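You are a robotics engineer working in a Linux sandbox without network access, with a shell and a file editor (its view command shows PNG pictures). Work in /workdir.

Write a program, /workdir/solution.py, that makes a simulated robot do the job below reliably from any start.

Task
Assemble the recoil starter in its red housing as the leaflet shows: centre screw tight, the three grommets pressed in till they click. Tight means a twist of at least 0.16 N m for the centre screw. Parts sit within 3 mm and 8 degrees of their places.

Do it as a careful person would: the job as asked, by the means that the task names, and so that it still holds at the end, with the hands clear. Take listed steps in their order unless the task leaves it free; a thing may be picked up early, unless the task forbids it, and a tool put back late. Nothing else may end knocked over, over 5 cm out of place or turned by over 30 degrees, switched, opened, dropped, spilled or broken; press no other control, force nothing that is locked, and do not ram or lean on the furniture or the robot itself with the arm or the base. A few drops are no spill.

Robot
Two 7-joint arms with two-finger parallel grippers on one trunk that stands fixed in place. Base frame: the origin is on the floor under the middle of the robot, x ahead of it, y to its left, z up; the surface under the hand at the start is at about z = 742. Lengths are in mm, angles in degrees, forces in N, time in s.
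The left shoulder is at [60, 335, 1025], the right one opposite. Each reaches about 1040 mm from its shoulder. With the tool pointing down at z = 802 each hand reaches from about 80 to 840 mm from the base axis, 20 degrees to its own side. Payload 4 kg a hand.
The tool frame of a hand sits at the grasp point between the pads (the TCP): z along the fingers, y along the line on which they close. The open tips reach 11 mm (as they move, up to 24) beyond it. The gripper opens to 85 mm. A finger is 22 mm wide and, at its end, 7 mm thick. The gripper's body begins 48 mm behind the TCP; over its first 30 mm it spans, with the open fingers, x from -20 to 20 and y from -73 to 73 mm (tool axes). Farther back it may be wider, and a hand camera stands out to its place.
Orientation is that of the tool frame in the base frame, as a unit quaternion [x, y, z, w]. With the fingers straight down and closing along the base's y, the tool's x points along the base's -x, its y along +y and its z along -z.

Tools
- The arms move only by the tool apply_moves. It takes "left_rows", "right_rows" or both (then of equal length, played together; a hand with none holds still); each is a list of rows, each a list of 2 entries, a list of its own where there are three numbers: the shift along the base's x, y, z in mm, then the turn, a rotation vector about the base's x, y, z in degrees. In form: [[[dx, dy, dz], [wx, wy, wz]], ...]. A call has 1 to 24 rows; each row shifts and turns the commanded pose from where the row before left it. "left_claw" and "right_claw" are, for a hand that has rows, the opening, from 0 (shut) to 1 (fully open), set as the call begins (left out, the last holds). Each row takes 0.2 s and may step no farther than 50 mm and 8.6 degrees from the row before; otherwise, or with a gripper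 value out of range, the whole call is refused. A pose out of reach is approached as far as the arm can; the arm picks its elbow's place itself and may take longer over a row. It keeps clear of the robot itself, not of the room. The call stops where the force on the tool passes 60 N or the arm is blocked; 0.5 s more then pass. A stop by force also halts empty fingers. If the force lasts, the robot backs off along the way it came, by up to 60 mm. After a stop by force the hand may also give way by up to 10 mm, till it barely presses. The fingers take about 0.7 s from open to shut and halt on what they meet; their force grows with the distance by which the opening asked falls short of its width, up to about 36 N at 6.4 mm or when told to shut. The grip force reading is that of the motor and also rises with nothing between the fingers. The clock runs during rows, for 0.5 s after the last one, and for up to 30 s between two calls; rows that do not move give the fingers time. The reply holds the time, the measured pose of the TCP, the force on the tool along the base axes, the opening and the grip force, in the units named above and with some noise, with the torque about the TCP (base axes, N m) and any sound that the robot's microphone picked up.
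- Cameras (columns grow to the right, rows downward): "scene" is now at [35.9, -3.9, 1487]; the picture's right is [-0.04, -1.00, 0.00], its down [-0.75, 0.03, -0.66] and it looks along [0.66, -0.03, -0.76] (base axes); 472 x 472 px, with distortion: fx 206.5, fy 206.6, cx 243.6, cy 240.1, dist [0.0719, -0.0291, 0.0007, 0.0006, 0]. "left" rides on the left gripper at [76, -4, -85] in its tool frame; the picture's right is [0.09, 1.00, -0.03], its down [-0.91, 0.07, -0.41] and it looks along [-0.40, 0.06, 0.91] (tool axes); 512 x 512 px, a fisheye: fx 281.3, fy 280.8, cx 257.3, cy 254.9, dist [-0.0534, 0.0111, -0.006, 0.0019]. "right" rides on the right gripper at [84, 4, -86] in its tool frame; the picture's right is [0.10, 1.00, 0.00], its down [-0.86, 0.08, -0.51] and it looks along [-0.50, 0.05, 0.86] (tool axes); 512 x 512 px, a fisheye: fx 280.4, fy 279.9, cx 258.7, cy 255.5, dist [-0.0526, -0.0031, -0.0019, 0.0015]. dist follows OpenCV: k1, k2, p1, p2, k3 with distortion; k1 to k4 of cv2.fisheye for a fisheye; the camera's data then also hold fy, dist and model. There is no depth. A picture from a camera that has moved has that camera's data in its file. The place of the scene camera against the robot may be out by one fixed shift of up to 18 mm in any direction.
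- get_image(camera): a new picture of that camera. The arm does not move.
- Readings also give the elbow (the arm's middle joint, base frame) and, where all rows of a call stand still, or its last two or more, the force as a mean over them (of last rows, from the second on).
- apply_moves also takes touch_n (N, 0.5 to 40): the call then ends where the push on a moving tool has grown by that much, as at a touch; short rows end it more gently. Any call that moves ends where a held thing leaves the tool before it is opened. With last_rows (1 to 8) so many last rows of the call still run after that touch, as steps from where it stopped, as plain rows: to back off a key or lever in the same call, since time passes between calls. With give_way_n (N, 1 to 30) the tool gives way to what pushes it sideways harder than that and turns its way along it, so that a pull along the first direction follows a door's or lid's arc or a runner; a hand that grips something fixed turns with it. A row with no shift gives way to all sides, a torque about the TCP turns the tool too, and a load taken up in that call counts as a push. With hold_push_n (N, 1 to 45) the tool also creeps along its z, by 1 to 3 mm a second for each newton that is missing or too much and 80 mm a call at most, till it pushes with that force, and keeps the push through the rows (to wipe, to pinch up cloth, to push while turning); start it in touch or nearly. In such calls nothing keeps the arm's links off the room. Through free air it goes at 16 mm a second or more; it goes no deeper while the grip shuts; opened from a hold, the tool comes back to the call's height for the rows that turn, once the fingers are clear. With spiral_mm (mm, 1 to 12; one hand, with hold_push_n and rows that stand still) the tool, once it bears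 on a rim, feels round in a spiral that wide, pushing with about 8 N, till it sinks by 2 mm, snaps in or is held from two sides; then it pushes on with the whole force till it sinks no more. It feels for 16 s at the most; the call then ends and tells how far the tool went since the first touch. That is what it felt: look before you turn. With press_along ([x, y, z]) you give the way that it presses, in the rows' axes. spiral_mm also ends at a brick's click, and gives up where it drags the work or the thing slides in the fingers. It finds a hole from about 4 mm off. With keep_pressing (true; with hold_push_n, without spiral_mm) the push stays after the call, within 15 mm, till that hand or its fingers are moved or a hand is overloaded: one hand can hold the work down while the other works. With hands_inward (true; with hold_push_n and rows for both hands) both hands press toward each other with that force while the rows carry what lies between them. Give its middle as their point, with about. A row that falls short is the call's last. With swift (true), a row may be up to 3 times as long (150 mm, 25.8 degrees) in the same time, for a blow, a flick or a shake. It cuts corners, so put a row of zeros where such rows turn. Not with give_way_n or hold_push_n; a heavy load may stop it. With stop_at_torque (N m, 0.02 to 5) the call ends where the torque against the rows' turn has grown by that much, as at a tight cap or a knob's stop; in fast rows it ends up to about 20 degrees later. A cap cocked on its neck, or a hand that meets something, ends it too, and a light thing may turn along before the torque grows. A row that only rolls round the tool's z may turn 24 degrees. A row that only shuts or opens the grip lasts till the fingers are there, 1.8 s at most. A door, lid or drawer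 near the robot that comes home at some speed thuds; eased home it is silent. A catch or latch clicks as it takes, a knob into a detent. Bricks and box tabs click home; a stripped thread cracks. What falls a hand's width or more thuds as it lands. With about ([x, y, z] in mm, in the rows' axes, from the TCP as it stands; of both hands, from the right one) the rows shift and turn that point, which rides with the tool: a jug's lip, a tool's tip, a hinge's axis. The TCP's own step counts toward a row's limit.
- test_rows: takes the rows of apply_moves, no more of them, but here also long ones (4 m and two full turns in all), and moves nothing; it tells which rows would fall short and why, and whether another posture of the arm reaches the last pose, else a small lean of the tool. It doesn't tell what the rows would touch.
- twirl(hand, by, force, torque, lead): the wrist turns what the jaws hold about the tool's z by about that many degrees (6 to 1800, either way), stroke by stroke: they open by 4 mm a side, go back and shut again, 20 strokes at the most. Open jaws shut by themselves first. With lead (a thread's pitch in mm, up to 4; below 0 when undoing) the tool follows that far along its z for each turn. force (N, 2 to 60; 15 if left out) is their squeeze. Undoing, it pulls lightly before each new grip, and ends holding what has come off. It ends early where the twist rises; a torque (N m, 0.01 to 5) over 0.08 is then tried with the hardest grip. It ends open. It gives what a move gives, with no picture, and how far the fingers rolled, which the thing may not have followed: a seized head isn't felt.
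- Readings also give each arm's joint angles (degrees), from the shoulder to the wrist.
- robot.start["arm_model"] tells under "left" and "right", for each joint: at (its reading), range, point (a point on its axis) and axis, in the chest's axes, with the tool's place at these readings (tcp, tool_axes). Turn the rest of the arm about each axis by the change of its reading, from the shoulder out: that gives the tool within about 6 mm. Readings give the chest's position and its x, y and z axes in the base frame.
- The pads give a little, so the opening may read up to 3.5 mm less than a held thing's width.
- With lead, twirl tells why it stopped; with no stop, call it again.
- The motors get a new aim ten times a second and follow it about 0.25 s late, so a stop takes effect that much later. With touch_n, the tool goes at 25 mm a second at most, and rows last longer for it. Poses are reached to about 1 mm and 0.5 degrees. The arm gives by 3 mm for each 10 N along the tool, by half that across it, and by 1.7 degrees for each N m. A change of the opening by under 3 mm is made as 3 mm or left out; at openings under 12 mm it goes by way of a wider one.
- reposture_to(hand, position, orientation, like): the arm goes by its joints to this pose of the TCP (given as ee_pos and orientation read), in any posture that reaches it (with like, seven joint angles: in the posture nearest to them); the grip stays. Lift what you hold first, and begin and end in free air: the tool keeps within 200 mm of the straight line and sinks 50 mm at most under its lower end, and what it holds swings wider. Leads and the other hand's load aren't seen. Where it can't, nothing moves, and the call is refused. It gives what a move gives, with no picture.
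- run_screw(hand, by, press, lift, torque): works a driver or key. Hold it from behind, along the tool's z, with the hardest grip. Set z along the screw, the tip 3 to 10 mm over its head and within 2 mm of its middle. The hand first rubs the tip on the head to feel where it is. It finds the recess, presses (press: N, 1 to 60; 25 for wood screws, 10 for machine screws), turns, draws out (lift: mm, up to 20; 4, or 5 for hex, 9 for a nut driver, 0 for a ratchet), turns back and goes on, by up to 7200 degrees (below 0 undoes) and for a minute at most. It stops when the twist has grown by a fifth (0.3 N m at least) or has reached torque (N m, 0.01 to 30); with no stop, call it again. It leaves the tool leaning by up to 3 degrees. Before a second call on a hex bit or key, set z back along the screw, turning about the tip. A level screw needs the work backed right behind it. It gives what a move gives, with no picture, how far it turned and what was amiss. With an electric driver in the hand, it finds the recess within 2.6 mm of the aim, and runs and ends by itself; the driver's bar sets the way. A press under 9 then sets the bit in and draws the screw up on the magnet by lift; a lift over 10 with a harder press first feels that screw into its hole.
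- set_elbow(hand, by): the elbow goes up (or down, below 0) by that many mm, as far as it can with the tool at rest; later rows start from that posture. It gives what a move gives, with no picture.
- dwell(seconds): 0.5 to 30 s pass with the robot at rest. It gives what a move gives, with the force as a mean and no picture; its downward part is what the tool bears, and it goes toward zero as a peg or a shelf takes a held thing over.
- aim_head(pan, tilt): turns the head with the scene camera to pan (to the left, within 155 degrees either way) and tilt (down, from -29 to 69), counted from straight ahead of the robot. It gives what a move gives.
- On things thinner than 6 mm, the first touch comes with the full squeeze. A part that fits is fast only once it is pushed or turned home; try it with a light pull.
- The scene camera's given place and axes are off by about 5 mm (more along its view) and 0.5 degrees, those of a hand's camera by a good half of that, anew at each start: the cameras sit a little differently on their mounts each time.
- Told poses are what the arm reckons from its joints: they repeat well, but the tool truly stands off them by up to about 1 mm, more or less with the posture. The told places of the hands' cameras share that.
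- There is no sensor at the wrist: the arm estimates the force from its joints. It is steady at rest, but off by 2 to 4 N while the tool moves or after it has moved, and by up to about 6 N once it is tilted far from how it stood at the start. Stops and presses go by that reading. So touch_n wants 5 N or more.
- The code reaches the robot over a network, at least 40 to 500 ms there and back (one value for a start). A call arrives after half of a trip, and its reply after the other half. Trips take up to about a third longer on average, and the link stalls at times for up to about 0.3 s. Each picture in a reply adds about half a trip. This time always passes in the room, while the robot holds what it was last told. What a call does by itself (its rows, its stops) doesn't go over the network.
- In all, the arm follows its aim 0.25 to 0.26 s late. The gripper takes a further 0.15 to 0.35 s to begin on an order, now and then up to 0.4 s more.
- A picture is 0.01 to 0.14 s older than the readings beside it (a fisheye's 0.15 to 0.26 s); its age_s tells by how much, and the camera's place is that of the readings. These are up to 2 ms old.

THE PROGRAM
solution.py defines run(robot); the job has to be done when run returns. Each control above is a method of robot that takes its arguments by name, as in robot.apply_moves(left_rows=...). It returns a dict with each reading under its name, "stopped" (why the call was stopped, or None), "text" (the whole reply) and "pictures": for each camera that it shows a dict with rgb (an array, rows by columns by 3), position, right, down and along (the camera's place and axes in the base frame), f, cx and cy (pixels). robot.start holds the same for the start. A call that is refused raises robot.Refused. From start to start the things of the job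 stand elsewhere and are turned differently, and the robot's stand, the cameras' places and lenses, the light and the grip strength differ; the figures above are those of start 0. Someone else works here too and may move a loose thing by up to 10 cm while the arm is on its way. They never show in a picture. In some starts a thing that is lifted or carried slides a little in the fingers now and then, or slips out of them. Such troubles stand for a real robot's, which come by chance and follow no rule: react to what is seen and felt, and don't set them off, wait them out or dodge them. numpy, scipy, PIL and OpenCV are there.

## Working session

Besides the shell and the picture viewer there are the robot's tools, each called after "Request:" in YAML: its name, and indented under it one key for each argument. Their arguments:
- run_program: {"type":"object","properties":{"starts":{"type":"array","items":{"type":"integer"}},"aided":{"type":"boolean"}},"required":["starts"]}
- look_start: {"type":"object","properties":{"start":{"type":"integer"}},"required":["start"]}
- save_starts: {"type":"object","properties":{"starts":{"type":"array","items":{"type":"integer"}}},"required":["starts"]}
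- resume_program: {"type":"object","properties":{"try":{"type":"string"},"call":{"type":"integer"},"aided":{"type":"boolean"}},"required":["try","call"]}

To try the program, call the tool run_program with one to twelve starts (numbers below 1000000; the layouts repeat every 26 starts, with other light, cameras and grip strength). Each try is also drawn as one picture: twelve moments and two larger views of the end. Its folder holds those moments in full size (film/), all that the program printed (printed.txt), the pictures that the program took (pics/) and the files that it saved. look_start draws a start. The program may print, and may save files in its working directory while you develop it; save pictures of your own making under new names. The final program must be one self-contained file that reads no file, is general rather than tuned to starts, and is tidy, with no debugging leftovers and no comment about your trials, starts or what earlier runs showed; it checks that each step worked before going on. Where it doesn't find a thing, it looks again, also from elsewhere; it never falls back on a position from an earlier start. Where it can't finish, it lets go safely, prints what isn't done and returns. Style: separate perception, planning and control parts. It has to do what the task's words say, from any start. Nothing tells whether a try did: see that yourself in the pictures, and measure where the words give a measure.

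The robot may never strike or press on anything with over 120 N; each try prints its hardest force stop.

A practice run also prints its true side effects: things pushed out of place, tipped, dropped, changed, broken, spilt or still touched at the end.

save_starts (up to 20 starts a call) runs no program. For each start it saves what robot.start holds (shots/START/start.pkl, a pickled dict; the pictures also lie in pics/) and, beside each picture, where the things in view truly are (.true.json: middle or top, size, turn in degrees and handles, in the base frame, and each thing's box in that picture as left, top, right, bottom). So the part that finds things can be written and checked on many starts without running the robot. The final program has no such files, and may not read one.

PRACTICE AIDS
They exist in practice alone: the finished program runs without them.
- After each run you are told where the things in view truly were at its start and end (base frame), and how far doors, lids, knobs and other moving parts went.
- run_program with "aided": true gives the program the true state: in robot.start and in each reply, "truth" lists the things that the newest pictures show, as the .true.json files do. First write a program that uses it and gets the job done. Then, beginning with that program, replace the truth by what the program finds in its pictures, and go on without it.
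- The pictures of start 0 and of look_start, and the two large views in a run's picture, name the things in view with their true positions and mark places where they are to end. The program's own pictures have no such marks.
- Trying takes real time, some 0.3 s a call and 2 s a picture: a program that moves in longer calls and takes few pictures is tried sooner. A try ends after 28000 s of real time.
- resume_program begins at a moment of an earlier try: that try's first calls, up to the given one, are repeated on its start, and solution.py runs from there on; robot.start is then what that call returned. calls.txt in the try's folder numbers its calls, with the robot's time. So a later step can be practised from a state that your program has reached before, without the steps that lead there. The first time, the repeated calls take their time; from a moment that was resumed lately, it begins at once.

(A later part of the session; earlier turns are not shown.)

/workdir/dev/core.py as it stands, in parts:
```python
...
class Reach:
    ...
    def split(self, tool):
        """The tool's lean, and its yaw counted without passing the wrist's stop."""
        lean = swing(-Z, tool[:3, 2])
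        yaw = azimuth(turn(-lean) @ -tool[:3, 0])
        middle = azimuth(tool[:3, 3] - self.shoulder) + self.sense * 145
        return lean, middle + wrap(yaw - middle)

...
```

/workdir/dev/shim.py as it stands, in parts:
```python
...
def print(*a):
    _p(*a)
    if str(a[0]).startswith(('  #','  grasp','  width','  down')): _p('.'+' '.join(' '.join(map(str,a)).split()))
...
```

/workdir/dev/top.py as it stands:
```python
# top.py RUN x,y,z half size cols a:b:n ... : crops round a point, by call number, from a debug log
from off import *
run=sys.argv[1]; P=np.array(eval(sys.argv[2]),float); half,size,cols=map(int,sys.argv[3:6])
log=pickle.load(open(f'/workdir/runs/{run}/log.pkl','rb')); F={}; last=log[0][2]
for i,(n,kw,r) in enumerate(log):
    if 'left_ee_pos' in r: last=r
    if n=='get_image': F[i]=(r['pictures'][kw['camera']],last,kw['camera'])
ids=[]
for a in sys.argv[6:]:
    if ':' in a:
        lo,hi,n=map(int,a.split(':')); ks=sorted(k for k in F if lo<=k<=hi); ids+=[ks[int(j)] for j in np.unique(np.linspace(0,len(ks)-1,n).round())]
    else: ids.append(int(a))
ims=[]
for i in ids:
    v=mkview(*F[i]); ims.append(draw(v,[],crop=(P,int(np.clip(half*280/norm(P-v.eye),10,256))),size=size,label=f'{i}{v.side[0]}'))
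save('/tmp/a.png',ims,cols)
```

```bash
cd /workdir && grep -n "find housing" runs/057_start170/dbg.txt runs/057_start172/dbg.txt; tail -5 runs/057_start170/dbg.txt; cat dev/dbg.py | head -60
```

```text
runs/057_start170/dbg.txt:2:  find housing [630.7   6.4 733.6] 1.024 0.69
runs/057_start172/dbg.txt:2:  find housing [559.4  96.4 745.7] 0.961 0.72
  over left [-10.  -0.   0. -24.] [-0.3 -0.9  6.5]
  press [0.8 0.5 0.6] [-2. -1.  6.] [0.0, -0.5, 6.4] []
  press [0.8 0.5 0.3] [-2. -1.  8.] [0.3, -0.6, 6.3] []
  press [ 0.9  0.6 -0.3] [-3. -2. 12.] [0.5, -0.6, 6.7] ['heard: snap']
The starter is assembled.

# ---- development wrapper ----
import pickle as _pk, json as _js
class _Rec:
    def __init__(s,robot): s._r=robot; s.start=robot.start; s.Refused=robot.Refused; s.log=[('start',{},robot.start)]
    def __getattr__(s,n):
        f=getattr(s._r,n)
        def g(**kw):
            r=f(**kw); s.log.append((n,kw,r)); return r
        return g
_run=run
def run(robot):
    rec=_Rec(robot); np.set_printoptions(precision=1,suppress=True,linewidth=200,legacy='1.25')
    try: _run(rec)
    except Exception as e:
        import traceback; open('dbg.txt','a').write(traceback.format_exc()); print('CRASH '+repr(e))
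    finally:
        for n,kw,r in rec.log:
            for p in r.get('pictures',{}).values():
                if 'rgb' in p: p['png']=cv2.imencode('.png',p.pop('rgb'))[1]
        _pk.dump(rec.log,open('log.pkl','wb'))
```

```bash
cd /workdir && ./py dev/top.py 057_start170 631,6,768 42 380 4 347:355:2 394:428:2 && cp /tmp/a.png /tmp/a1.png && ./py dev/top.py 057_start172 559,96,778 42 380 4 209:218:2 247:290:2 && python -c "
import cv2,numpy as np
cv2.imwrite('/tmp/a.png',np.vstack([cv2.imread('/tmp/a1.png'),cv2.imread('/tmp/a.png')]))"
```

```text
(no output)
```

View /tmp/a.png

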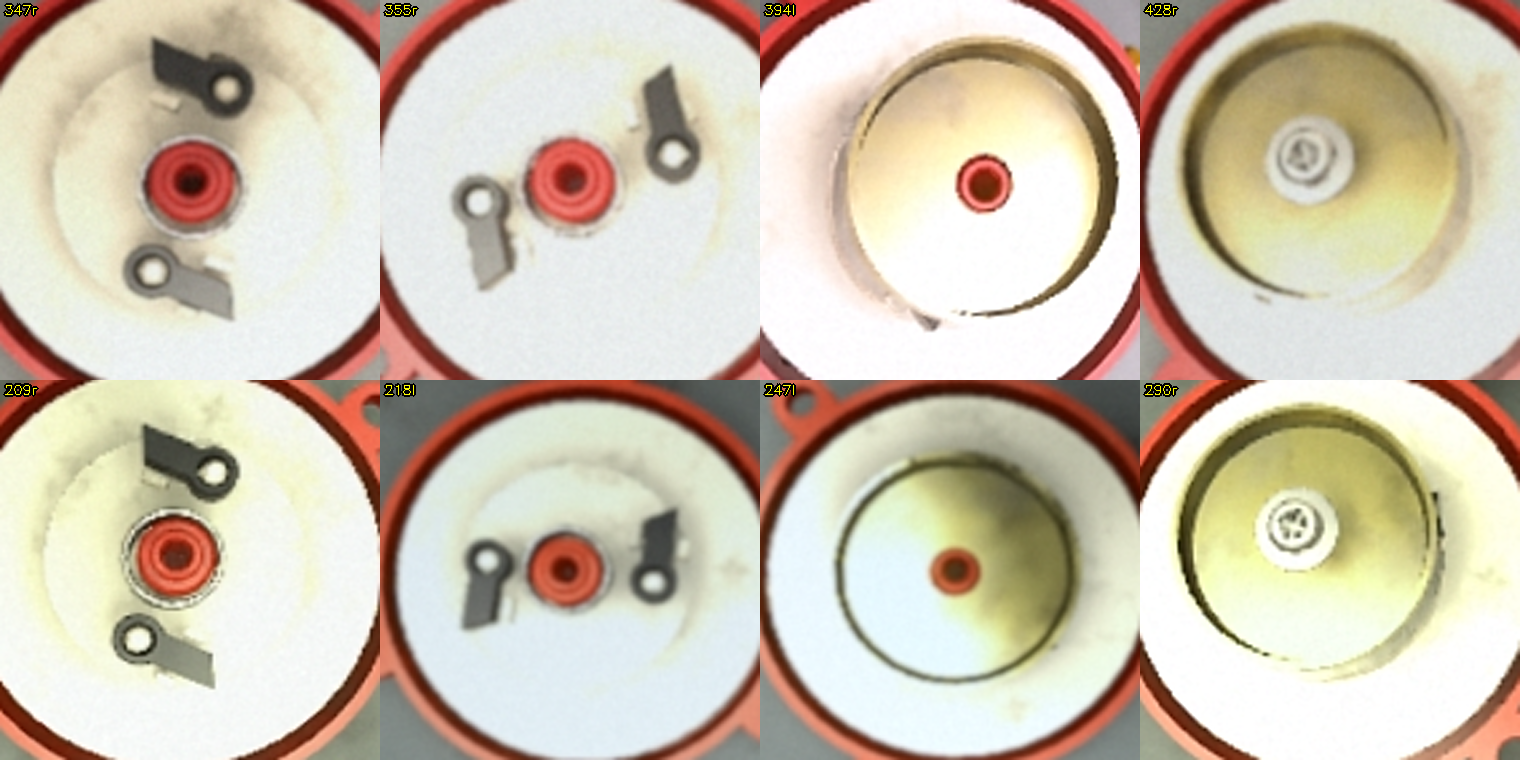

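Request:
run_program:
  starts: [208,211,215,227,231,232]

```text
start 208: the program ran to its end; ended at 1512 s after 766 calls; force stops 0; side effects: none; picture: runs/058_start208/film.png
truly, at the start (base frame, mm): red starter housing middle [659.0, 16.0, 765.0], turned -87.0 degrees; spring cassette middle [525.0, 104.0, 748.0], turned -54.0 degrees; starter shim middle [629.0, -131.0, 758.0], turned -102.0 degrees; white rope pulley middle [697.0, 169.0, 755.0], turned -102.0 degrees; black pawl middle [710.0, -136.0, 756.0], turned -3.0 degrees; black pawl middle [673.0, -134.0, 756.0], turned 10.0 degrees; friction spring middle [615.0, -186.0, 756.0], turned -74.0 degrees; gold friction plate middle [526.0, 281.0, 747.0], turned -88.0 degrees; centre screw middle [708.0, -164.0, 760.0], turned -84.0 degrees; rubber grommet middle [558.0, -101.0, 761.0], turned -96.0 degrees; rubber grommet middle [535.0, -151.0, 761.0], turned -94.0 degrees; rubber grommet middle [550.0, -177.0, 761.0], turned -96.0 degrees; orange ring nut middle [625.0, -392.0, 753.0], turned -39.0 degrees; new filter middle [558.0, 516.0, 768.0], turned -61.0 degrees; scrap tray middle [772.0, 374.0, 756.0], turned -146.0 degrees; iron impeller middle [529.0, -487.0, 755.0], turned -116.0 degrees
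truly, at the end (base frame, mm): red starter housing middle [665.0, 20.0, 765.0], turned -104.0 degrees; white rope pulley middle [657.0, 22.0, 772.0], turned -103.0 degrees; black pawl middle [658.0, 1.0, 782.0], turned -104.0 degrees; gold friction plate middle [657.0, 21.0, 791.0], turned 167.0 degrees; centre screw middle [657.0, 21.0, 785.0], turned 138.0 degrees; rubber grommet middle [614.0, -25.0, 771.0], turned -119.0 degrees; rubber grommet middle [719.0, 6.0, 771.0], turned -94.0 degrees; rubber grommet middle [639.0, 82.0, 771.0], turned -71.0 degrees; iron impeller middle [529.0, -487.0, 755.0], turned -116.0 degrees; new filter middle [558.0, 516.0, 768.0], turned -61.0 degrees; orange ring nut middle [625.0, -392.0, 753.0], turned -39.0 degrees; cream diffuser middle [454.0, -613.0, 768.0], turned -66.0 degrees; red neck ring middle [615.0, -465.0, 745.0]; grey hose tail middle [726.0, -405.0, 765.0], turned -90.0 degrees; blue pump casing middle [664.0, -586.0, 776.0], turned -96.0 degrees; scrap tray middle [772.0, 374.0, 756.0], turned -146.0 degrees
The starter is assembled.

start 211: the program ran to its end; ended at 1624 s after 930 calls; force stops 0; side effects: none; picture: runs/058_start211/film.png
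truly, at the start (base frame, mm): red starter housing middle [676.0, 37.0, 770.0], turned -96.0 degrees; spring cassette middle [599.0, 157.0, 754.0], turned -105.0 degrees; starter shim middle [687.0, -84.0, 766.0], turned -94.0 degrees; white rope pulley middle [763.0, 136.0, 761.0], turned -92.0 degrees; black pawl middle [752.0, -87.0, 762.0], turned -11.0 degrees; black pawl middle [726.0, -91.0, 762.0], turned -1.0 degrees; friction spring middle [682.0, -130.0, 762.0], turned -99.0 degrees; gold friction plate middle [767.0, 328.0, 753.0], turned -85.0 degrees; centre screw middle [766.0, -123.0, 766.0], turned -84.0 degrees; rubber grommet middle [608.0, -58.0, 766.0], turned -103.0 degrees; rubber grommet middle [620.0, -100.0, 766.0], turned -96.0 degrees; rubber grommet middle [616.0, -135.0, 766.0], turned -96.0 degrees; orange ring nut middle [625.0, -310.0, 760.0], turned -73.0 degrees; iron impeller middle [523.0, -438.0, 762.0], turned -130.0 degrees; red neck ring middle [731.0, -434.0, 752.0]; grey hose tail middle [800.0, -371.0, 772.0], turned -115.0 degrees
truly, at the end (base frame, mm): red starter housing middle [686.0, 43.0, 770.0], turned -139.0 degrees; white rope pulley middle [681.0, 48.0, 776.0], turned -136.0 degrees; black pawl middle [672.0, 30.0, 785.0], turned -140.0 degrees; gold friction plate middle [681.0, 48.0, 794.0], turned 163.0 degrees; centre screw middle [681.0, 48.0, 788.0], turned 3.0 degrees; rubber grommet middle [719.0, 5.0, 775.0], turned -111.0 degrees; rubber grommet middle [700.0, 103.0, 775.0], turned -45.0 degrees; rubber grommet middle [625.0, 37.0, 775.0], turned -114.0 degrees; iron impeller middle [523.0, -438.0, 762.0], turned -130.0 degrees; orange ring nut middle [625.0, -310.0, 760.0], turned -73.0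 degrees; cream diffuser middle [536.0, -589.0, 775.0], turned -117.0 degrees; red neck ring middle [731.0, -434.0, 752.0]; blue pump casing middle [742.0, -559.0, 783.0], turned -74.0 degrees; grey hose tail middle [800.0, -371.0, 772.0], turned -115.0 degrees
The starter is assembled.

start 215: the program ran to its end; ended at 1403 s after 825 calls; force stops 0; side effects: none; picture: runs/058_start215/film.png
truly, at the start (base frame, mm): red starter housing middle [628.0, 75.0, 754.0], turned -89.0 degrees; spring cassette middle [504.0, 194.0, 737.0], turned -52.0 degrees; starter shim middle [625.0, -54.0, 750.0], turned -84.0 degrees; white rope pulley middle [669.0, 280.0, 744.0], turned -124.0 degrees; black pawl middle [696.0, -50.0, 745.0], turned 7.0 degrees; black pawl middle [658.0, -94.0, 745.0], turned 11.0 degrees; friction spring middle [594.0, -112.0, 745.0], turned -91.0 degrees; gold friction plate middle [473.0, 306.0, 736.0], turned -65.0 degrees; centre screw middle [698.0, -120.0, 753.0], turned -88.0 degrees; rubber grommet middle [553.0, -56.0, 750.0], turned -88.0 degrees; rubber grommet middle [534.0, -89.0, 749.0], turned -68.0 degrees; rubber grommet middle [540.0, -128.0, 749.0], turned -101.0 degrees; scrap tray middle [690.0, 464.0, 748.0], turned -135.0 degrees; orange ring nut middle [608.0, -301.0, 742.0], turned -137.0 degrees; new filter middle [508.0, 584.0, 756.0], turned -96.0 degrees; cross screwdriver middle [754.0, 26.0, 746.0], turned -96.0 degrees
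truly, at the end (base frame, mm): red starter housing middle [631.0, 88.0, 754.0], turned -112.0 degrees; white rope pulley middle [624.0, 91.0, 760.0], turned -113.0 degrees; black pawl middle [622.0, 71.0, 769.0], turned -112.0 degrees; gold friction plate middle [624.0, 91.0, 778.0], turned -162.0 degrees; centre screw middle [624.0, 90.0, 771.0], turned 122.0 degrees; rubber grommet middle [578.0, 54.0, 758.0], turned -59.0 degrees; rubber grommet middle [679.0, 68.0, 758.0], turned -42.0 degrees; rubber grommet middle [616.0, 149.0, 758.0], turned -128.0 degrees; iron impeller middle [507.0, -398.0, 744.0], turned -56.0 degrees; cream diffuser middle [545.0, -555.0, 756.0], turned -123.0 degrees; orange ring nut middle [608.0, -301.0, 742.0], turned -137.0 degrees; new filter middle [508.0, 584.0, 756.0], turned -96.0 degrees; red neck ring middle [688.0, -406.0, 734.0]; scrap tray middle [690.0, 464.0, 748.0], turned -135.0 degrees; blue pump casing middle [694.0, -569.0, 764.0], turned -107.0 degrees; grey hose tail middle [761.0, -390.0, 753.0], turned -103.0 degrees
The starter is assembled.

start 227: the program ran to its end; ended at 1475 s after 868 calls; force stops 0; side effects: none; picture: runs/058_start227/film.png
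truly, at the start (base frame, mm): red starter housing middle [695.0, -34.0, 758.0], turned -107.0 degrees; spring cassette middle [567.0, 19.0, 741.0], turned -98.0 degrees; starter shim middle [633.0, -128.0, 754.0], turned -96.0 degrees; white rope pulley middle [719.0, 133.0, 748.0], turned -116.0 degrees; black pawl middle [713.0, -118.0, 749.0], turned 6.0 degrees; black pawl middle [674.0, -131.0, 749.0], turned -3.0 degrees; friction spring middle [667.0, -169.0, 749.0], turned -113.0 degrees; gold friction plate middle [711.0, 239.0, 740.0], turned -136.0 degrees; centre screw middle [698.0, -197.0, 757.0], turned -96.0 degrees; rubber grommet middle [543.0, -104.0, 753.0], turned -77.0 degrees; rubber grommet middle [559.0, -150.0, 754.0], turned -96.0 degrees; rubber grommet middle [573.0, -177.0, 753.0], turned -79.0 degrees; cross screwdriver middle [790.0, 33.0, 751.0], turned -96.0 degrees; orange ring nut middle [597.0, -399.0, 746.0], turned -85.0 degrees; iron impeller middle [507.0, -450.0, 748.0], turned -117.0 degrees; scrap tray middle [799.0, 380.0, 751.0], turned -103.0 degrees
truly, at the end (base frame, mm): red starter housing middle [691.0, -16.0, 758.0], turned -175.0 degrees; white rope pulley middle [690.0, -9.0, 764.0], turned -170.0 degrees; black pawl middle [672.0, -18.0, 773.0], turned -173.0 degrees; gold friction plate middle [690.0, -8.0, 782.0], turned -149.0 degrees; centre screw middle [690.0, -8.0, 776.0], turned 62.0 degrees; rubber grommet middle [695.0, -68.0, 763.0], turned -83.0 degrees; rubber grommet middle [637.0, 17.0, 763.0], turned -72.0 degrees; rubber grommet middle [739.0, 25.0, 763.0], turned 127.0 degrees; iron impeller middle [507.0, -450.0, 748.0], turned -117.0 degrees; orange ring nut middle [597.0, -399.0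, 746.0], turned -85.0 degrees; cream diffuser middle [537.0, -558.0, 760.0], turned -145.0 degrees; new filter middle [599.0, 530.0, 762.0], turned -44.0 degrees; red neck ring middle [622.0, -514.0, 739.0]; grey hose tail middle [721.0, -467.0, 757.0], turned -110.0 degrees; blue pump casing middle [659.0, -632.0, 769.0], turned -53.0 degrees
The starter is assembled.

start 231: the program ran to its end; ended at 1468 s after 776 calls; force stops 0; side effects: none; picture: runs/058_start231/film.png
truly, at the start (base frame, mm): red starter housing middle [657.0, 59.0, 755.0], turned -102.0 degrees; spring cassette middle [510.0, 73.0, 739.0], turned -57.0 degrees; starter shim middle [613.0, -78.0, 749.0], turned -93.0 degrees; white rope pulley middle [631.0, 229.0, 746.0], turned -87.0 degrees; black pawl middle [688.0, -109.0, 747.0], turned 5.0 degrees; black pawl middle [655.0, -78.0, 747.0], turned -10.0 degrees; friction spring middle [619.0, -136.0, 747.0], turned -118.0 degrees; gold friction plate middle [604.0, 341.0, 738.0], turned -143.0 degrees; centre screw middle [685.0, -136.0, 751.0], turned -109.0 degrees; rubber grommet middle [529.0, -87.0, 751.0], turned -79.0 degrees; rubber grommet middle [526.0, -120.0, 751.0], turned -103.0 degrees; rubber grommet middle [529.0, -149.0, 751.0], turned -109.0 degrees; orange ring nut middle [600.0, -314.0, 745.0], turned -71.0 degrees; grey hose tail middle [672.0, -366.0, 757.0], turned -130.0 degrees; iron impeller middle [580.0, -433.0, 747.0], turned -73.0 degrees; red neck ring middle [672.0, -465.0, 737.0]
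truly, at the end (base frame, mm): red starter housing middle [651.0, 57.0, 755.0], turned -115.0 degrees; white rope pulley middle [645.0, 60.0, 761.0], turned -114.0 degrees; black pawl middle [644.0, 41.0, 771.0], turned -113.0 degrees; gold friction plate middle [645.0, 60.0, 779.0], turned -149.0 degrees; centre screw middle [645.0, 60.0, 773.0], turned -130.0 degrees; rubber grommet middle [640.0, 118.0, 760.0], turned -114.0 degrees; rubber grommet middle [698.0, 35.0, 760.0], turned -79.0 degrees; rubber grommet middle [597.0, 27.0, 760.0], turned -112.0 degrees; iron impeller middle [580.0, -433.0, 747.0], turned -73.0 degrees; orange ring nut middle [600.0, -314.0, 745.0], turned -71.0 degrees; cream diffuser middle [551.0, -548.0, 760.0], turned -76.0 degrees; new filter middle [559.0, 575.0, 762.0], turned -78.0 degrees; scrap tray middle [648.0, 443.0, 748.0], turned -121.0 degrees; grey hose tail middle [672.0, -366.0, 757.0], turned -130.0 degrees; red neck ring middle [672.0, -465.0, 737.0]; blue pump casing middle [674.0, -591.0, 768.0], turned -122.0 degrees
The starter is assembled.

start 232: the program ran to its end; ended at 1376 s after 798 calls; force stops 0; side effects: none; picture: runs/058_start232/film.png
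truly, at the start (base frame, mm): red starter housing middle [675.0, 9.0, 770.0], turned -78.0 degrees; spring cassette middle [516.0, 90.0, 754.0], turned -45.0 degrees; starter shim middle [604.0, -144.0, 765.0], turned -92.0 degrees; white rope pulley middle [651.0, 197.0, 761.0], turned -95.0 degrees; black pawl middle [694.0, -126.0, 762.0], turned -12.0 degrees; black pawl middle [653.0, -135.0, 762.0], turned -7.0 degrees; friction spring middle [634.0, -172.0, 762.0], turned -104.0 degrees; gold friction plate middle [503.0, 230.0, 753.0], turned -125.0 degrees; centre screw middle [659.0, -187.0, 766.0], turned -105.0 degrees; rubber grommet middle [542.0, -120.0, 767.0], turned -95.0 degrees; rubber grommet middle [523.0, -145.0, 766.0], turned -103.0 degrees; rubber grommet middle [517.0, -199.0, 766.0], turned -78.0 degrees; orange ring nut middle [520.0, -412.0, 760.0], turned -138.0 degrees; grey hose tail middle [615.0, -443.0, 771.0], turned -125.0 degrees; red neck ring middle [556.0, -482.0, 752.0]; iron impeller middle [488.0, -543.0, 762.0], turned -74.0 degrees
truly, at the end (base frame, mm): red starter housing middle [673.0, 23.0, 770.0], turned -87.0 degrees; white rope pulley middle [667.0, 23.0, 777.0], turned -83.0 degrees; black pawl middle [674.0, 5.0, 786.0], turned -87.0 degrees; gold friction plate middle [666.0, 23.0, 794.0], turned -142.0 degrees; centre screw middle [666.0, 23.0, 788.0], turned -132.0 degrees; rubber grommet middle [635.0, 72.0, 775.0], turned -81.0 degrees; rubber grommet middle [640.0, -29.0, 775.0], turned -80.0 degrees; rubber grommet middle [724.0, 26.0, 775.0], turned -53.0 degrees; orange ring nut middle [520.0, -412.0, 760.0], turned -138.0 degrees; new filter middle [537.0, 457.0, 777.0], turned -50.0 degrees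; red neck ring middle [556.0, -482.0, 752.0]; iron impeller middle [488.0, -543.0, 762.0], turned -74.0 degrees; grey hose tail middle [615.0, -443.0, 771.0], turned -125.0 degrees; cream diffuser middle [506.0, -648.0, 774.0], turned -97.0 degrees; scrap tray middle [718.0, 380.0, 763.0], turned -123.0 degrees; blue pump casing middle [654.0, -599.0, 783.0], turned -95.0 degrees
The starter is assembled.
```

```bash
cd /workdir; cat dev/sheet.py; sed -n 560,575p runs/058_start227/calls.txt | cut -c1-220; ls runs/058_start227/pics | wc -l; ls runs/058_start227/pics | tail -4; ls shots | tr '\n' ' '
```

```text
# sheet.py RUN x,y,z half size cols idx... : crops round a point (idx: numbers or a:b:step)
import json,glob
from off import *
run=sys.argv[1]; P=np.array(eval(sys.argv[2]),float); half,size,cols=map(int,sys.argv[3:6])
F={int(f.split('/')[-1].split('_')[0]):f for f in glob.glob(f'/workdir/runs/{run}/pics/*.json')}; ids=[]
for a in sys.argv[6:]:
    if ':' in a:
        lo,hi,n=map(int,a.split(':')); ks=sorted(k for k in F if lo<=k<=hi); ids+=[ks[int(j)] for j in np.unique(np.linspace(0,len(ks)-1,n).round())]
    else: ids.append(int(a))
ims=[]
for i in ids:
    if i not in F: continue
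    p=json.load(open(F[i])); p['rgb']=cv2.imread(F[i][:-4]+'png')[:,:,::-1].copy()
    c=pose(p['position'],Rotation.from_matrix(np.array([p['right'],p['down'],p['along']],float).T).as_matrix())
    v=View(p,c,c,50); ims.append(draw(v,[],crop=(P,int(np.clip(half*280/norm(P-v.eye),10,256))),size=size,label=f'{i}{F[i].split("_")[-1][0]}'))
save('/tmp/a.png',ims,cols)
560 972.8 s apply_moves
561 972.9 s get_image
562 974.3 s apply_moves
563 974.4 s get_image
564 975.8 s apply_moves
565 975.9 s get_image
566 977.3 s apply_moves
567 977.4 s get_image
568 978.8 s apply_moves
569 978.9 s get_image
570 980.3 s apply_moves
571 980.4 s get_image
572 981.8 s apply_moves
573 981.9 s get_image
574 983.3 s apply_moves
575 983.4 s get_image
368
900_left.json
900_left.png
902_left.json
902_left.png
0 1 10 104 11 12 13 14 15 16 2 26 27 28 29 3 30 31 32 33 34 35 36 37 38 4 5 52 53 54 55 56 6 7 78 8 9 
```

View /workdir/runs/058_start227/film.png

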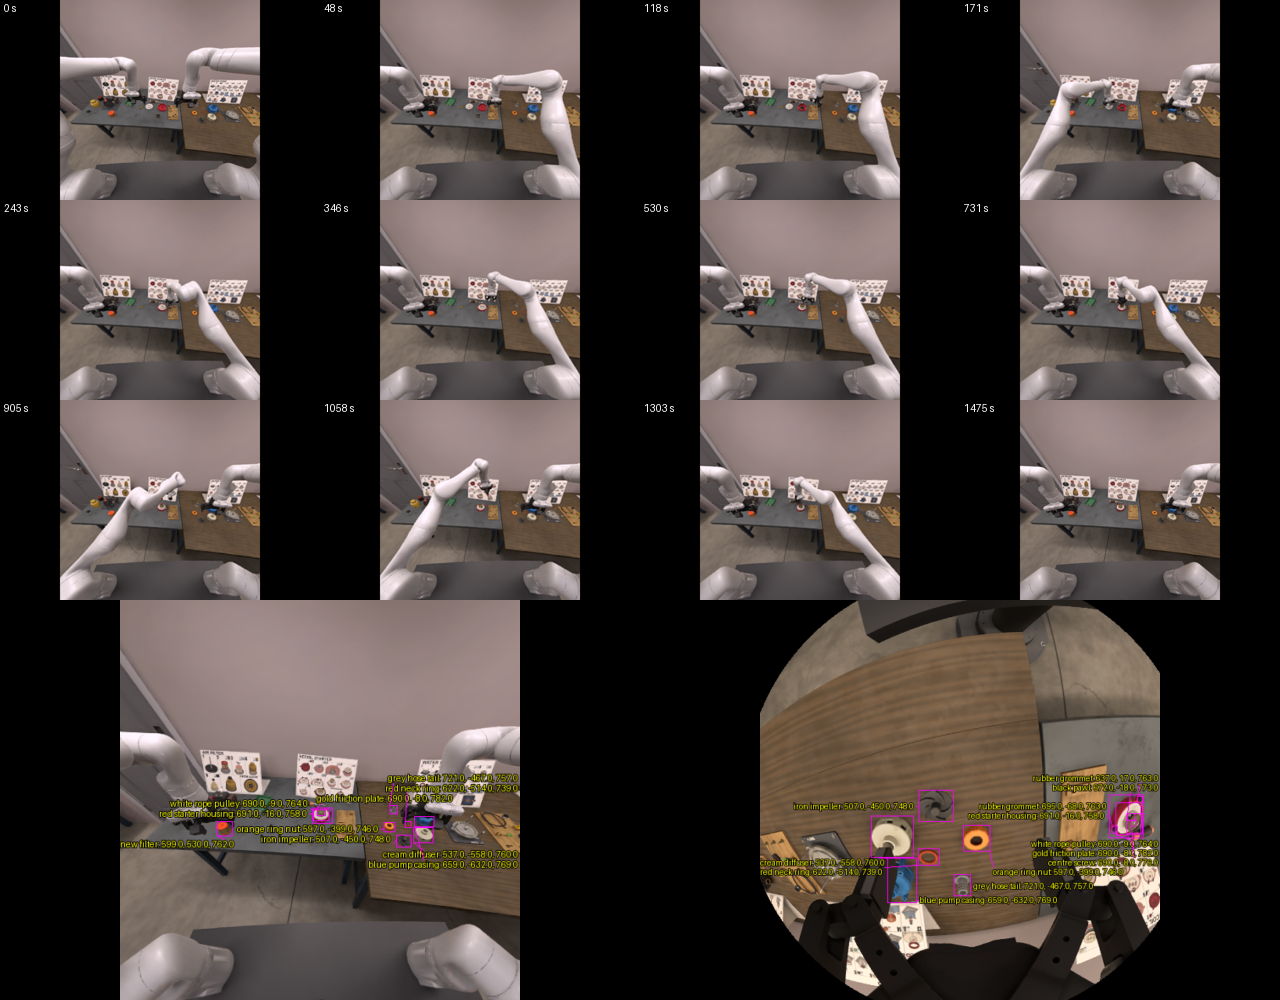

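```bash
cd /workdir && python - <<'EOF'
import itertools
for s in (227,211,215):
    L=[l.split() for l in open(f'runs/058_start{s}/calls.txt')]
    print(s,' '.join(f"{l[0]}({l[1][:-2]})" for l in L if l[3]=='get_image' and 330<int(l[0])<760))
EOF
ls runs/058_start227/pics | grep png | tr '\n' ' ' | sed 's/.png//g; s/_left/l/g; s/_right/r/g'; cat runs/058_start2{27,11}/printed.txt
```

```text
227 339(623) 356(654) 371(682) 387(713) 403(742) 418(771) 427(783) 429(785) 431(787) 433(789) 435(791) 437(793) 443(804) 454(819) 456(821) 458(823) 460(825) 462(827) 464(829) 471(842) 473(844) 475(846) 478(859) 480(861) 490(876) 495(887) 497(891) 510(908) 512(910) 514(911) 516(913) 518(915) 520(916) 522(918) 524(919) 526(921) 528(922) 532(929) 534(933) 536(937) 538(940) 540(944) 542(948) 561(972) 563(974) 565(975) 567(977) 569(978) 571(980) 573(981) 575(983) 577(984) 579(986) 583(992) 585(996) 606(1024) 608(1025) 610(1027) 612(1029) 614(1030) 616(1032) 618(1034) 620(1035) 622(1037) 624(1039) 626(1040) 630(1046) 632(1050) 634(1054) 636(1057) 638(1061) 640(1065) 654(1084) 656(1086) 658(1087) 667(1109) 669(1111) 671(1113) 674(1133) 676(1135) 689(1158) 693(1164) 695(1166) 697(1171) 699(1173) 701(1177) 703(1180) 713(1194) 715(1196) 717(1199) 719(1201) 744(1256) 746(1258) 758(1280)
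211 334(631) 336(633) 338(639) 355(671) 370(700) 387(732) 403(762) 418(791) 433(821) 449(851) 458(868) 460(870) 462(872) 464(874) 466(876) 468(878) 474(890) 485(906) 487(909) 489(910) 491(912) 493(914) 495(916) 501(928) 512(944) 514(946) 516(948) 518(950) 520(952) 522(954) 528(966) 535(981) 537(983) 539(985) 542(988) 544(990) 546(992) 552(1004) 563(1019) 566(1022) 568(1024) 570(1026) 572(1028) 574(1030) 580(1042) 589(1055) 598(1076) 600(1078) 602(1080) 604(1087) 606(1090) 617(1106) 627(1125) 629(1127) 631(1129) 633(1137) 635(1139) 645(1154) 650(1165) 652(1169) 669(1192) 671(1194) 673(1196) 675(1197) 677(1199) 679(1200) 681(1202) 683(1203) 685(1205) 687(1207) 689(1208) 691(1210) 693(1211) 697(1218) 699(1223) 715(1244) 717(1246) 719(1247) 721(1249) 723(1250) 725(1252) 727(1254) 729(1255) 731(1257) 733(1258) 742(1283) 744(1286) 746(1288) 749(1314) 751(1316) 757(1326)
215 331(598) 348(629) 364(659) 381(690) 395(718) 410(746) 425(774) 441(803) 457(833) 466(845) 468(847) 470(849) 472(851) 474(853) 476(854) 482(866) 492(880) 494(882) 497(885) 499(887) 501(888) 503(890) 509(902) 518(914) 521(917) 523(919) 525(921) 527(923) 529(924) 535(936) 547(952) 554(963) 556(966) 558(967) 562(983) 564(985) 572(997) 577(1007) 579(1011) 598(1036) 600(1037) 602(1039) 604(1040) 606(1042) 608(1043) 610(1044) 612(1046) 614(1047) 624(1071) 626(1073) 628(1075) 631(1091) 633(1093) 641(1105) 645(1113) 647(1115) 649(1118) 651(1121) 653(1125) 655(1128) 669(1147) 671(1149) 673(1152) 675(1154) 697(1194) 699(1196) 707(1209) 711(1217) 713(1219) 723(1234) 725(1236) 728(1244) 730(1246) 754(1293) 756(1295)
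000l 000r 000_scene 005l 008l 010l 016r 018r 021r 024r 026r 028r 031r 033r 041r 046r 048r 062r 064r 067r 069r 080r 084r 087r 094r 096r 100l 102l 112l 116l 118l 132l 134l 139r 141r 152r 158r 161r 173r 175r 178r 181r 190r 195r 197r 209r 211r 215r 217r 228r 232r 234r 245r 247r 249r 251r 253r 255r 259l 261l 272l 277l 279l 290l 292l 296r 298r 307r 312r 314r 328r 331r 333r 348r 364r 382r 399r 415r 432r 449r 465r 474r 476r 478r 480r 482r 484r 490r 502r 504r 506r 508r 510r 512r 519r 521r 523r 527l 529l 539l 544l 546l 560l 562l 564l 566l 568l 570l 572l 574l 576l 578l 582l 584l 586l 588l 590l 592l 612l 614l 616l 618l 620l 622l 624l 626l 628l 630l 634l 636l 658l 660l 662l 664l 666l 668l 670l 672l 674l 676l 678l 682l 684l 686l 689l 691l 693l 707l 709l 711l 720l 722l 725l 728r 730r 743r 747r 749r 751r 754r 756r 758r 768r 770r 772r 774r 800r 802r 814r 819r 821r 836r 838r 841l 843l 871r 873r 881r 885r 887r 895r 897r 900l 902l The starter is assembled.
The starter is assembled.
```

```bash
cd /workdir && ./py dev/sheet.py 058_start227 690,-20,765 85 190 8 333 465 474 484 490 502 510 512 519 523 546 560 564 568 572 576 578 584 586 588 590 592 612 616 620 624 628 630 636 658 662 666 670 674 678 684 689 693 707 711
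```

```text
(no output)
```

View /tmp/a.png

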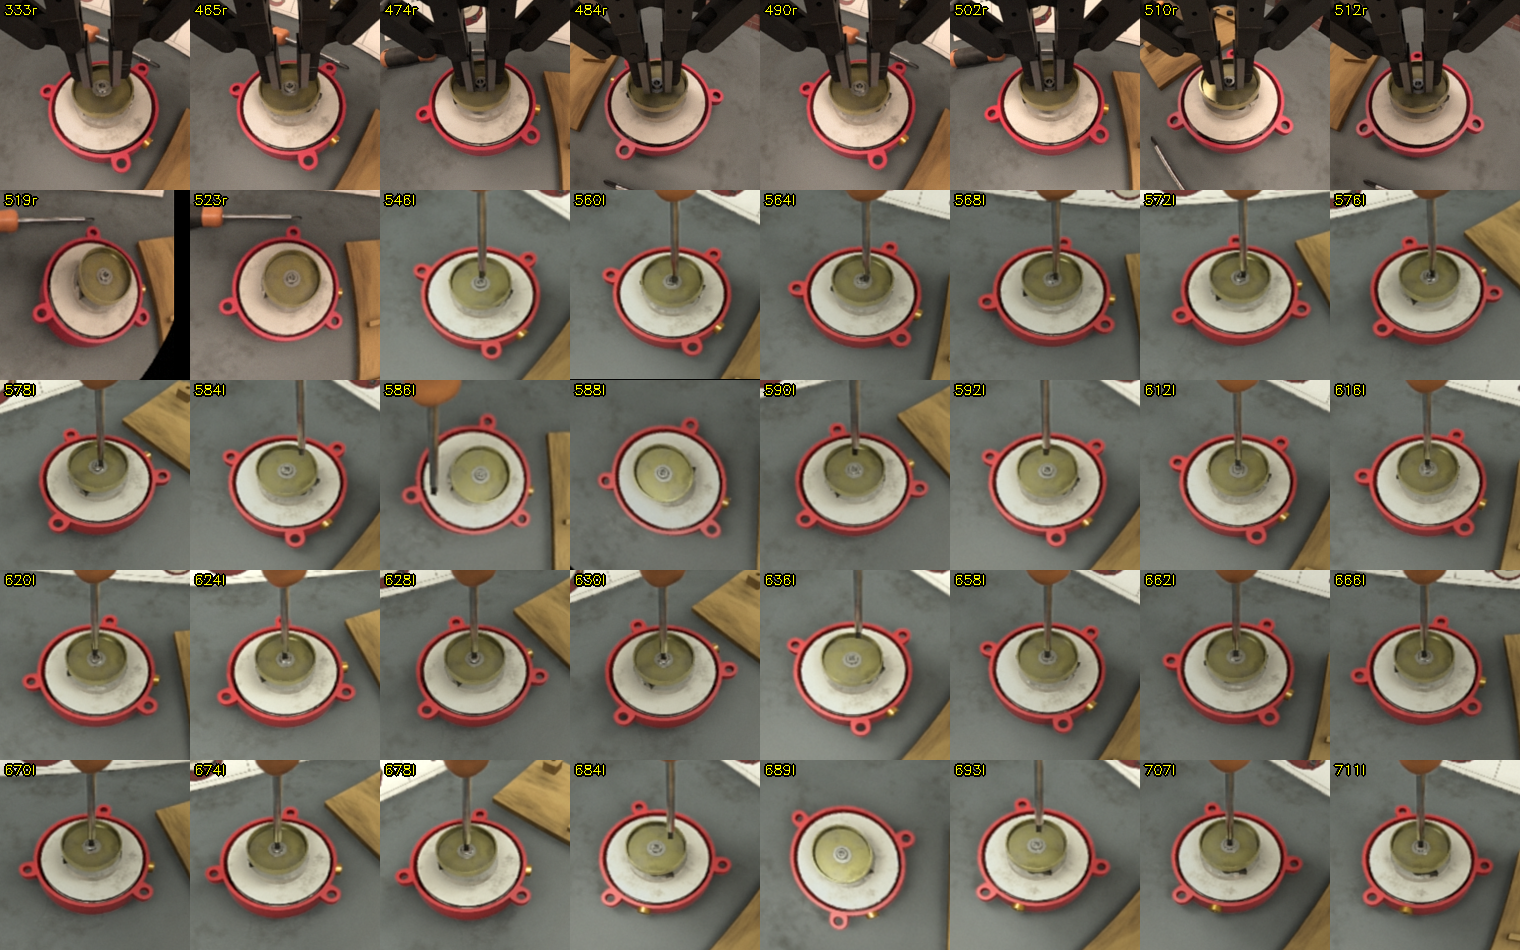

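```bash
cd /workdir && grep -n "def follow_housing" -A32 src/25_scene.py; grep -n "def contents" -A8 src/25_scene.py; grep -n "^def orient" -A16 src/*.py; grep -n "^def refine" -A62 src/20_vision.py; grep -n "^def \|^class " src/20_vision.py src/25_scene.py | cut -d: -f3- | tr '\n' ';'; cat dev/off.py | head -50
```

```text
386:    def follow_housing(self, views):
387-        """Updates the housing's pose.  Tells whether it is still about where it was."""
388-        depth = 2 if len(views) > 1 else 0.1
389-        level = self.housing.at(pose(self.housing.position, turn(Z * self.housing.yaw)))
390-        moved = triangulate(views, level, 6, (5, 5, depth), self.fitted)
391-        spun = moved.at(orient(views, replace(moved, shape=LUGS)).frame)
392-        housing = max((fit(views, start, (3, 3, depth, 0.2, 0.2, 4), reaches=(5, 4, 3, 2, 1.5, 1.5),
393-                           others=self.contents(start)) for start in distinct([moved, spun, level], 1, 3)),
394-                      key=lambda body: body.support)
395-        print('  housing', housing.position - self.housing.position, round(wrap(housing.yaw - self.housing.yaw), 1), round(housing.support, 2))  #D
396-        if is_seen(housing):
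397-            self.housing = housing
398-        return is_seen(housing)
399-
400-    def follow_pulley(self, views):
401-        """Updates the pulley's pose."""
402-        index = [part.shape for part in self.seated].index(PULLEY)
403-        others = [*self.fitted, self.housing]
404-        known = others.pop(index)
405-        pulley = max((fit(views, start, (0.5, 0.5, 0.3, 0.1, 0.1, 4), others=others)
406-                      for start in distinct([known, orient(views, known, others)], 2, 2)),
407-                     key=lambda body: body.support - 0.001 * body.apart(known)).carried(inv(self.housing.frame))
408-        self.turn_pulley(pulley.yaw)
409-        self.seated[index] = pulley
410-        print('  pulley', pulley.position, round(pulley.yaw, 1), round(pulley.support, 2))  #D
411-
412-    def turn_pulley(self, yaw):
413-        """Enters the pulley, with the pawls on it, as turned to this yaw in the housing."""
414-        change = pose(rotation=turn(Z * (yaw - next(part.yaw for part in self.seated if part.shape is PULLEY))))
415-        self.seated = [part.carried(change) if part.shape in (PULLEY, PAWL) else part for part in self.seated]
416-
417-    def lag(self, pawl, step):
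418-        """The pulley's yaw in the housing, by where the pawl of this step sits on its pin."""
181:    def contents(self, housing):
182-        return [part.carried(housing.frame) for part in self.seated]
183-
184-    def bodies(self, *without):
185-        return [body for body in (self.housing, self.tray, *self.fitted, *self.loose)
186-                if body is not None and body not in without]
187-
188-    def obstacles(self, *without):
189-        return [*self.bodies(*without), replace(self.housing, shape=ROPE_EYE)]
src/25_scene.py:61:def orient(views, body, others=()):
src/25_scene.py-62-    """Turns a nearly round body about its axis till its small features match the pictures."""
src/25_scene.py-63-    if body.shape is CASSETTE:
src/25_scene.py-64-        return body.spun(mark_bearing(views, body, 32.5, 11, Z - 150 * X, others).argmax() + 90)
src/25_scene.py-65-    if body.shape is HOUSING:
src/25_scene.py-66-        return body.spun(120 * mark_bearing(views, body, 58, 25, Y - X, [body])[::120].argmax())
src/25_scene.py-67-    if body.shape is RIM:
src/25_scene.py-68-        return body.at(orient(views, replace(body, shape=LUGS)).frame)
src/25_scene.py-69-    if body.shape in (LUGS, PULLEY):
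src/25_scene.py-70-        options = [body.spun(angle) for angle in np.arange(0, body.shape.period, 3.75) - body.shape.period / 2]
src/25_scene.py-71-        return max(options, key=lambda option: sum(view.match(option, 0, others).item() for view in views))
src/25_scene.py-72-    return body
src/25_scene.py-73-
src/25_scene.py-74-
src/25_scene.py-75-def refine(views, body, spread, reach=4.0, others=()):
src/25_scene.py-76-    """The body's pose by the pictures, from a guess that is up to reach mm off."""
src/25_scene.py-77-    body = triangulate(views, body, reach, spread, others)
def windows(padded, pixels, reach):;class View:;class Overhead(View):;def edge_hits(view, body, others):;def support(views, body, others=()):;def evenness(views, body, others):;def fit(views, body, spread, reaches=(4, 3, 2, 1.5, 1.5), others=(), start=None):;def slide(view, body, reach, others=()):;def distinct(bodies, distance, count):;def search(view, guesses, centre, radius, grain, known=(), heading=None):;def triangulate(views, body, reach, spread, others=()):;def pad_error(views):;def resting(shape, scale, level, rotation=np.eye(3)):;def stands(part):;def clearance(bodies, points):;def is_seen(body, strictness=1.0):;def nearest_views(views, point, count):;def mark_bearing(views, body, radius, height, weights, others=()):;def orient(views, body, others=()):;def refine(views, body, spread, reach=4.0, others=()):;def locate(views, guesses, centre, radius, spread, known=(), others=(), count=4):;def evidence(views, body, others=()):;def identify(views, guesses, spread, others):;def changes(views, earlier, centre, radius, known, former):;def in_fingers(views, gripped, latest):;class Scene:;import pickle,sys,time,cv2,numpy as np
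sys.path.insert(0,'/workdir/dev')
from core import *
np.set_printoptions(precision=2,suppress=True,linewidth=200)
def toolof(r,side): return pose(r[side+'_ee_pos'],Rotation.from_quat(r[side+'_orientation']).as_matrix())
def mkview(p,last,side,corr=np.eye(4)):
    if 'rgb' not in p: p['rgb']=cv2.imdecode(p['png'],1)
    axes=np.array([p['right'],p['down'],p['along']],float).T
    told=pose(p['position'],Rotation.from_matrix(axes).as_matrix()); tool=toolof(last,side)
    v=View(p,tool@corr@inv(tool)@told,tool,last[side+'_width']); v.side=side
    return v
def pkview(f,corr=np.eye(4)):
    d=pickle.load(open(f,'rb')); side,p=list(d['pictures'].items())[0]
    if isinstance(corr,dict): corr=corr[side]
    v=mkview(p,d['last'],side,corr); v.truth=d.get('truth'); return v
COL=[(0,255,0),(255,0,255),(0,255,255),(255,255,0),(0,128,255),(255,128,0)]
def draw(v,bodies,sc=2,others=(),crop=None,label=None,size=None):
    """crop: (centre point, half px)"""
    im=v.rgb; o=np.zeros(2)
    if crop is not None:
        c=np.round(v.project(np.asarray(crop[0],float))).astype(int); h=crop[1]
        big=np.pad(im,((600,600),(600,600),(0,0))); c=np.clip(c,-100,600)
        im=big[c[1]-h+600:c[1]+h+600,c[0]-h+600:c[0]+h+600]; o=c-h
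        if size: sc=size/(2*h)
    im=cv2.resize(im,None,fx=sc,fy=sc,interpolation=cv2.INTER_CUBIC)
    for i,b in enumerate(bodies):
        _,px,n=v.outline(b,[x for x in others if x is not b])
        for p in px:
            q=((p-o+.5)*sc-.5); cv2.circle(im,(int(round(q[0])),int(round(q[1]))),1 if sc>1.9 else 0,COL[i%6],-1)
    im=np.ascontiguousarray(im[::-1,::-1])
    if label: cv2.putText(im,label,(4,14),0,.45,(0,0,0),3); cv2.putText(im,label,(4,14),0,.45,(255,255,0),1)
    return im
def save(name,ims,cols):
    ims=list(ims); cols=min(cols,len(ims))
    while len(ims)%cols: ims.append(ims[0]*0)
    cv2.imwrite(name,np.vstack([np.hstack(ims[i:i+cols]) for i in range(0,len(ims),cols)])[:,:,::-1])
exec(open('/workdir/dev/fromtruth.py').read())
def runviews(run,calib=True):
    log=pickle.load(open(f'/workdir/runs/{run}/log.pkl','rb')); last=log[0][2]; raw=[]
    for i,(n,kw,r) in enumerate(log):
        if 'left_ee_pos' in r: last=r
        if n=='get_image' and kw['camera']!='scene': raw.append((i,r['pictures'][kw['camera']],last,kw['camera'],r.get('truth')))
    corr={}
    for s in ('left','right'):
        vs=[mkview(*x[1:4]) for x in raw if x[3]==s][:3]
        corr[s]=inv(pad_error(vs)) if vs and calib else np.eye(4)
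    V={}
    for i,p,l,s,t in raw:
        V[i]=mkview(p,l,s,corr[s]); V[i].truth=t; V[i].last=l
    return V,log
```

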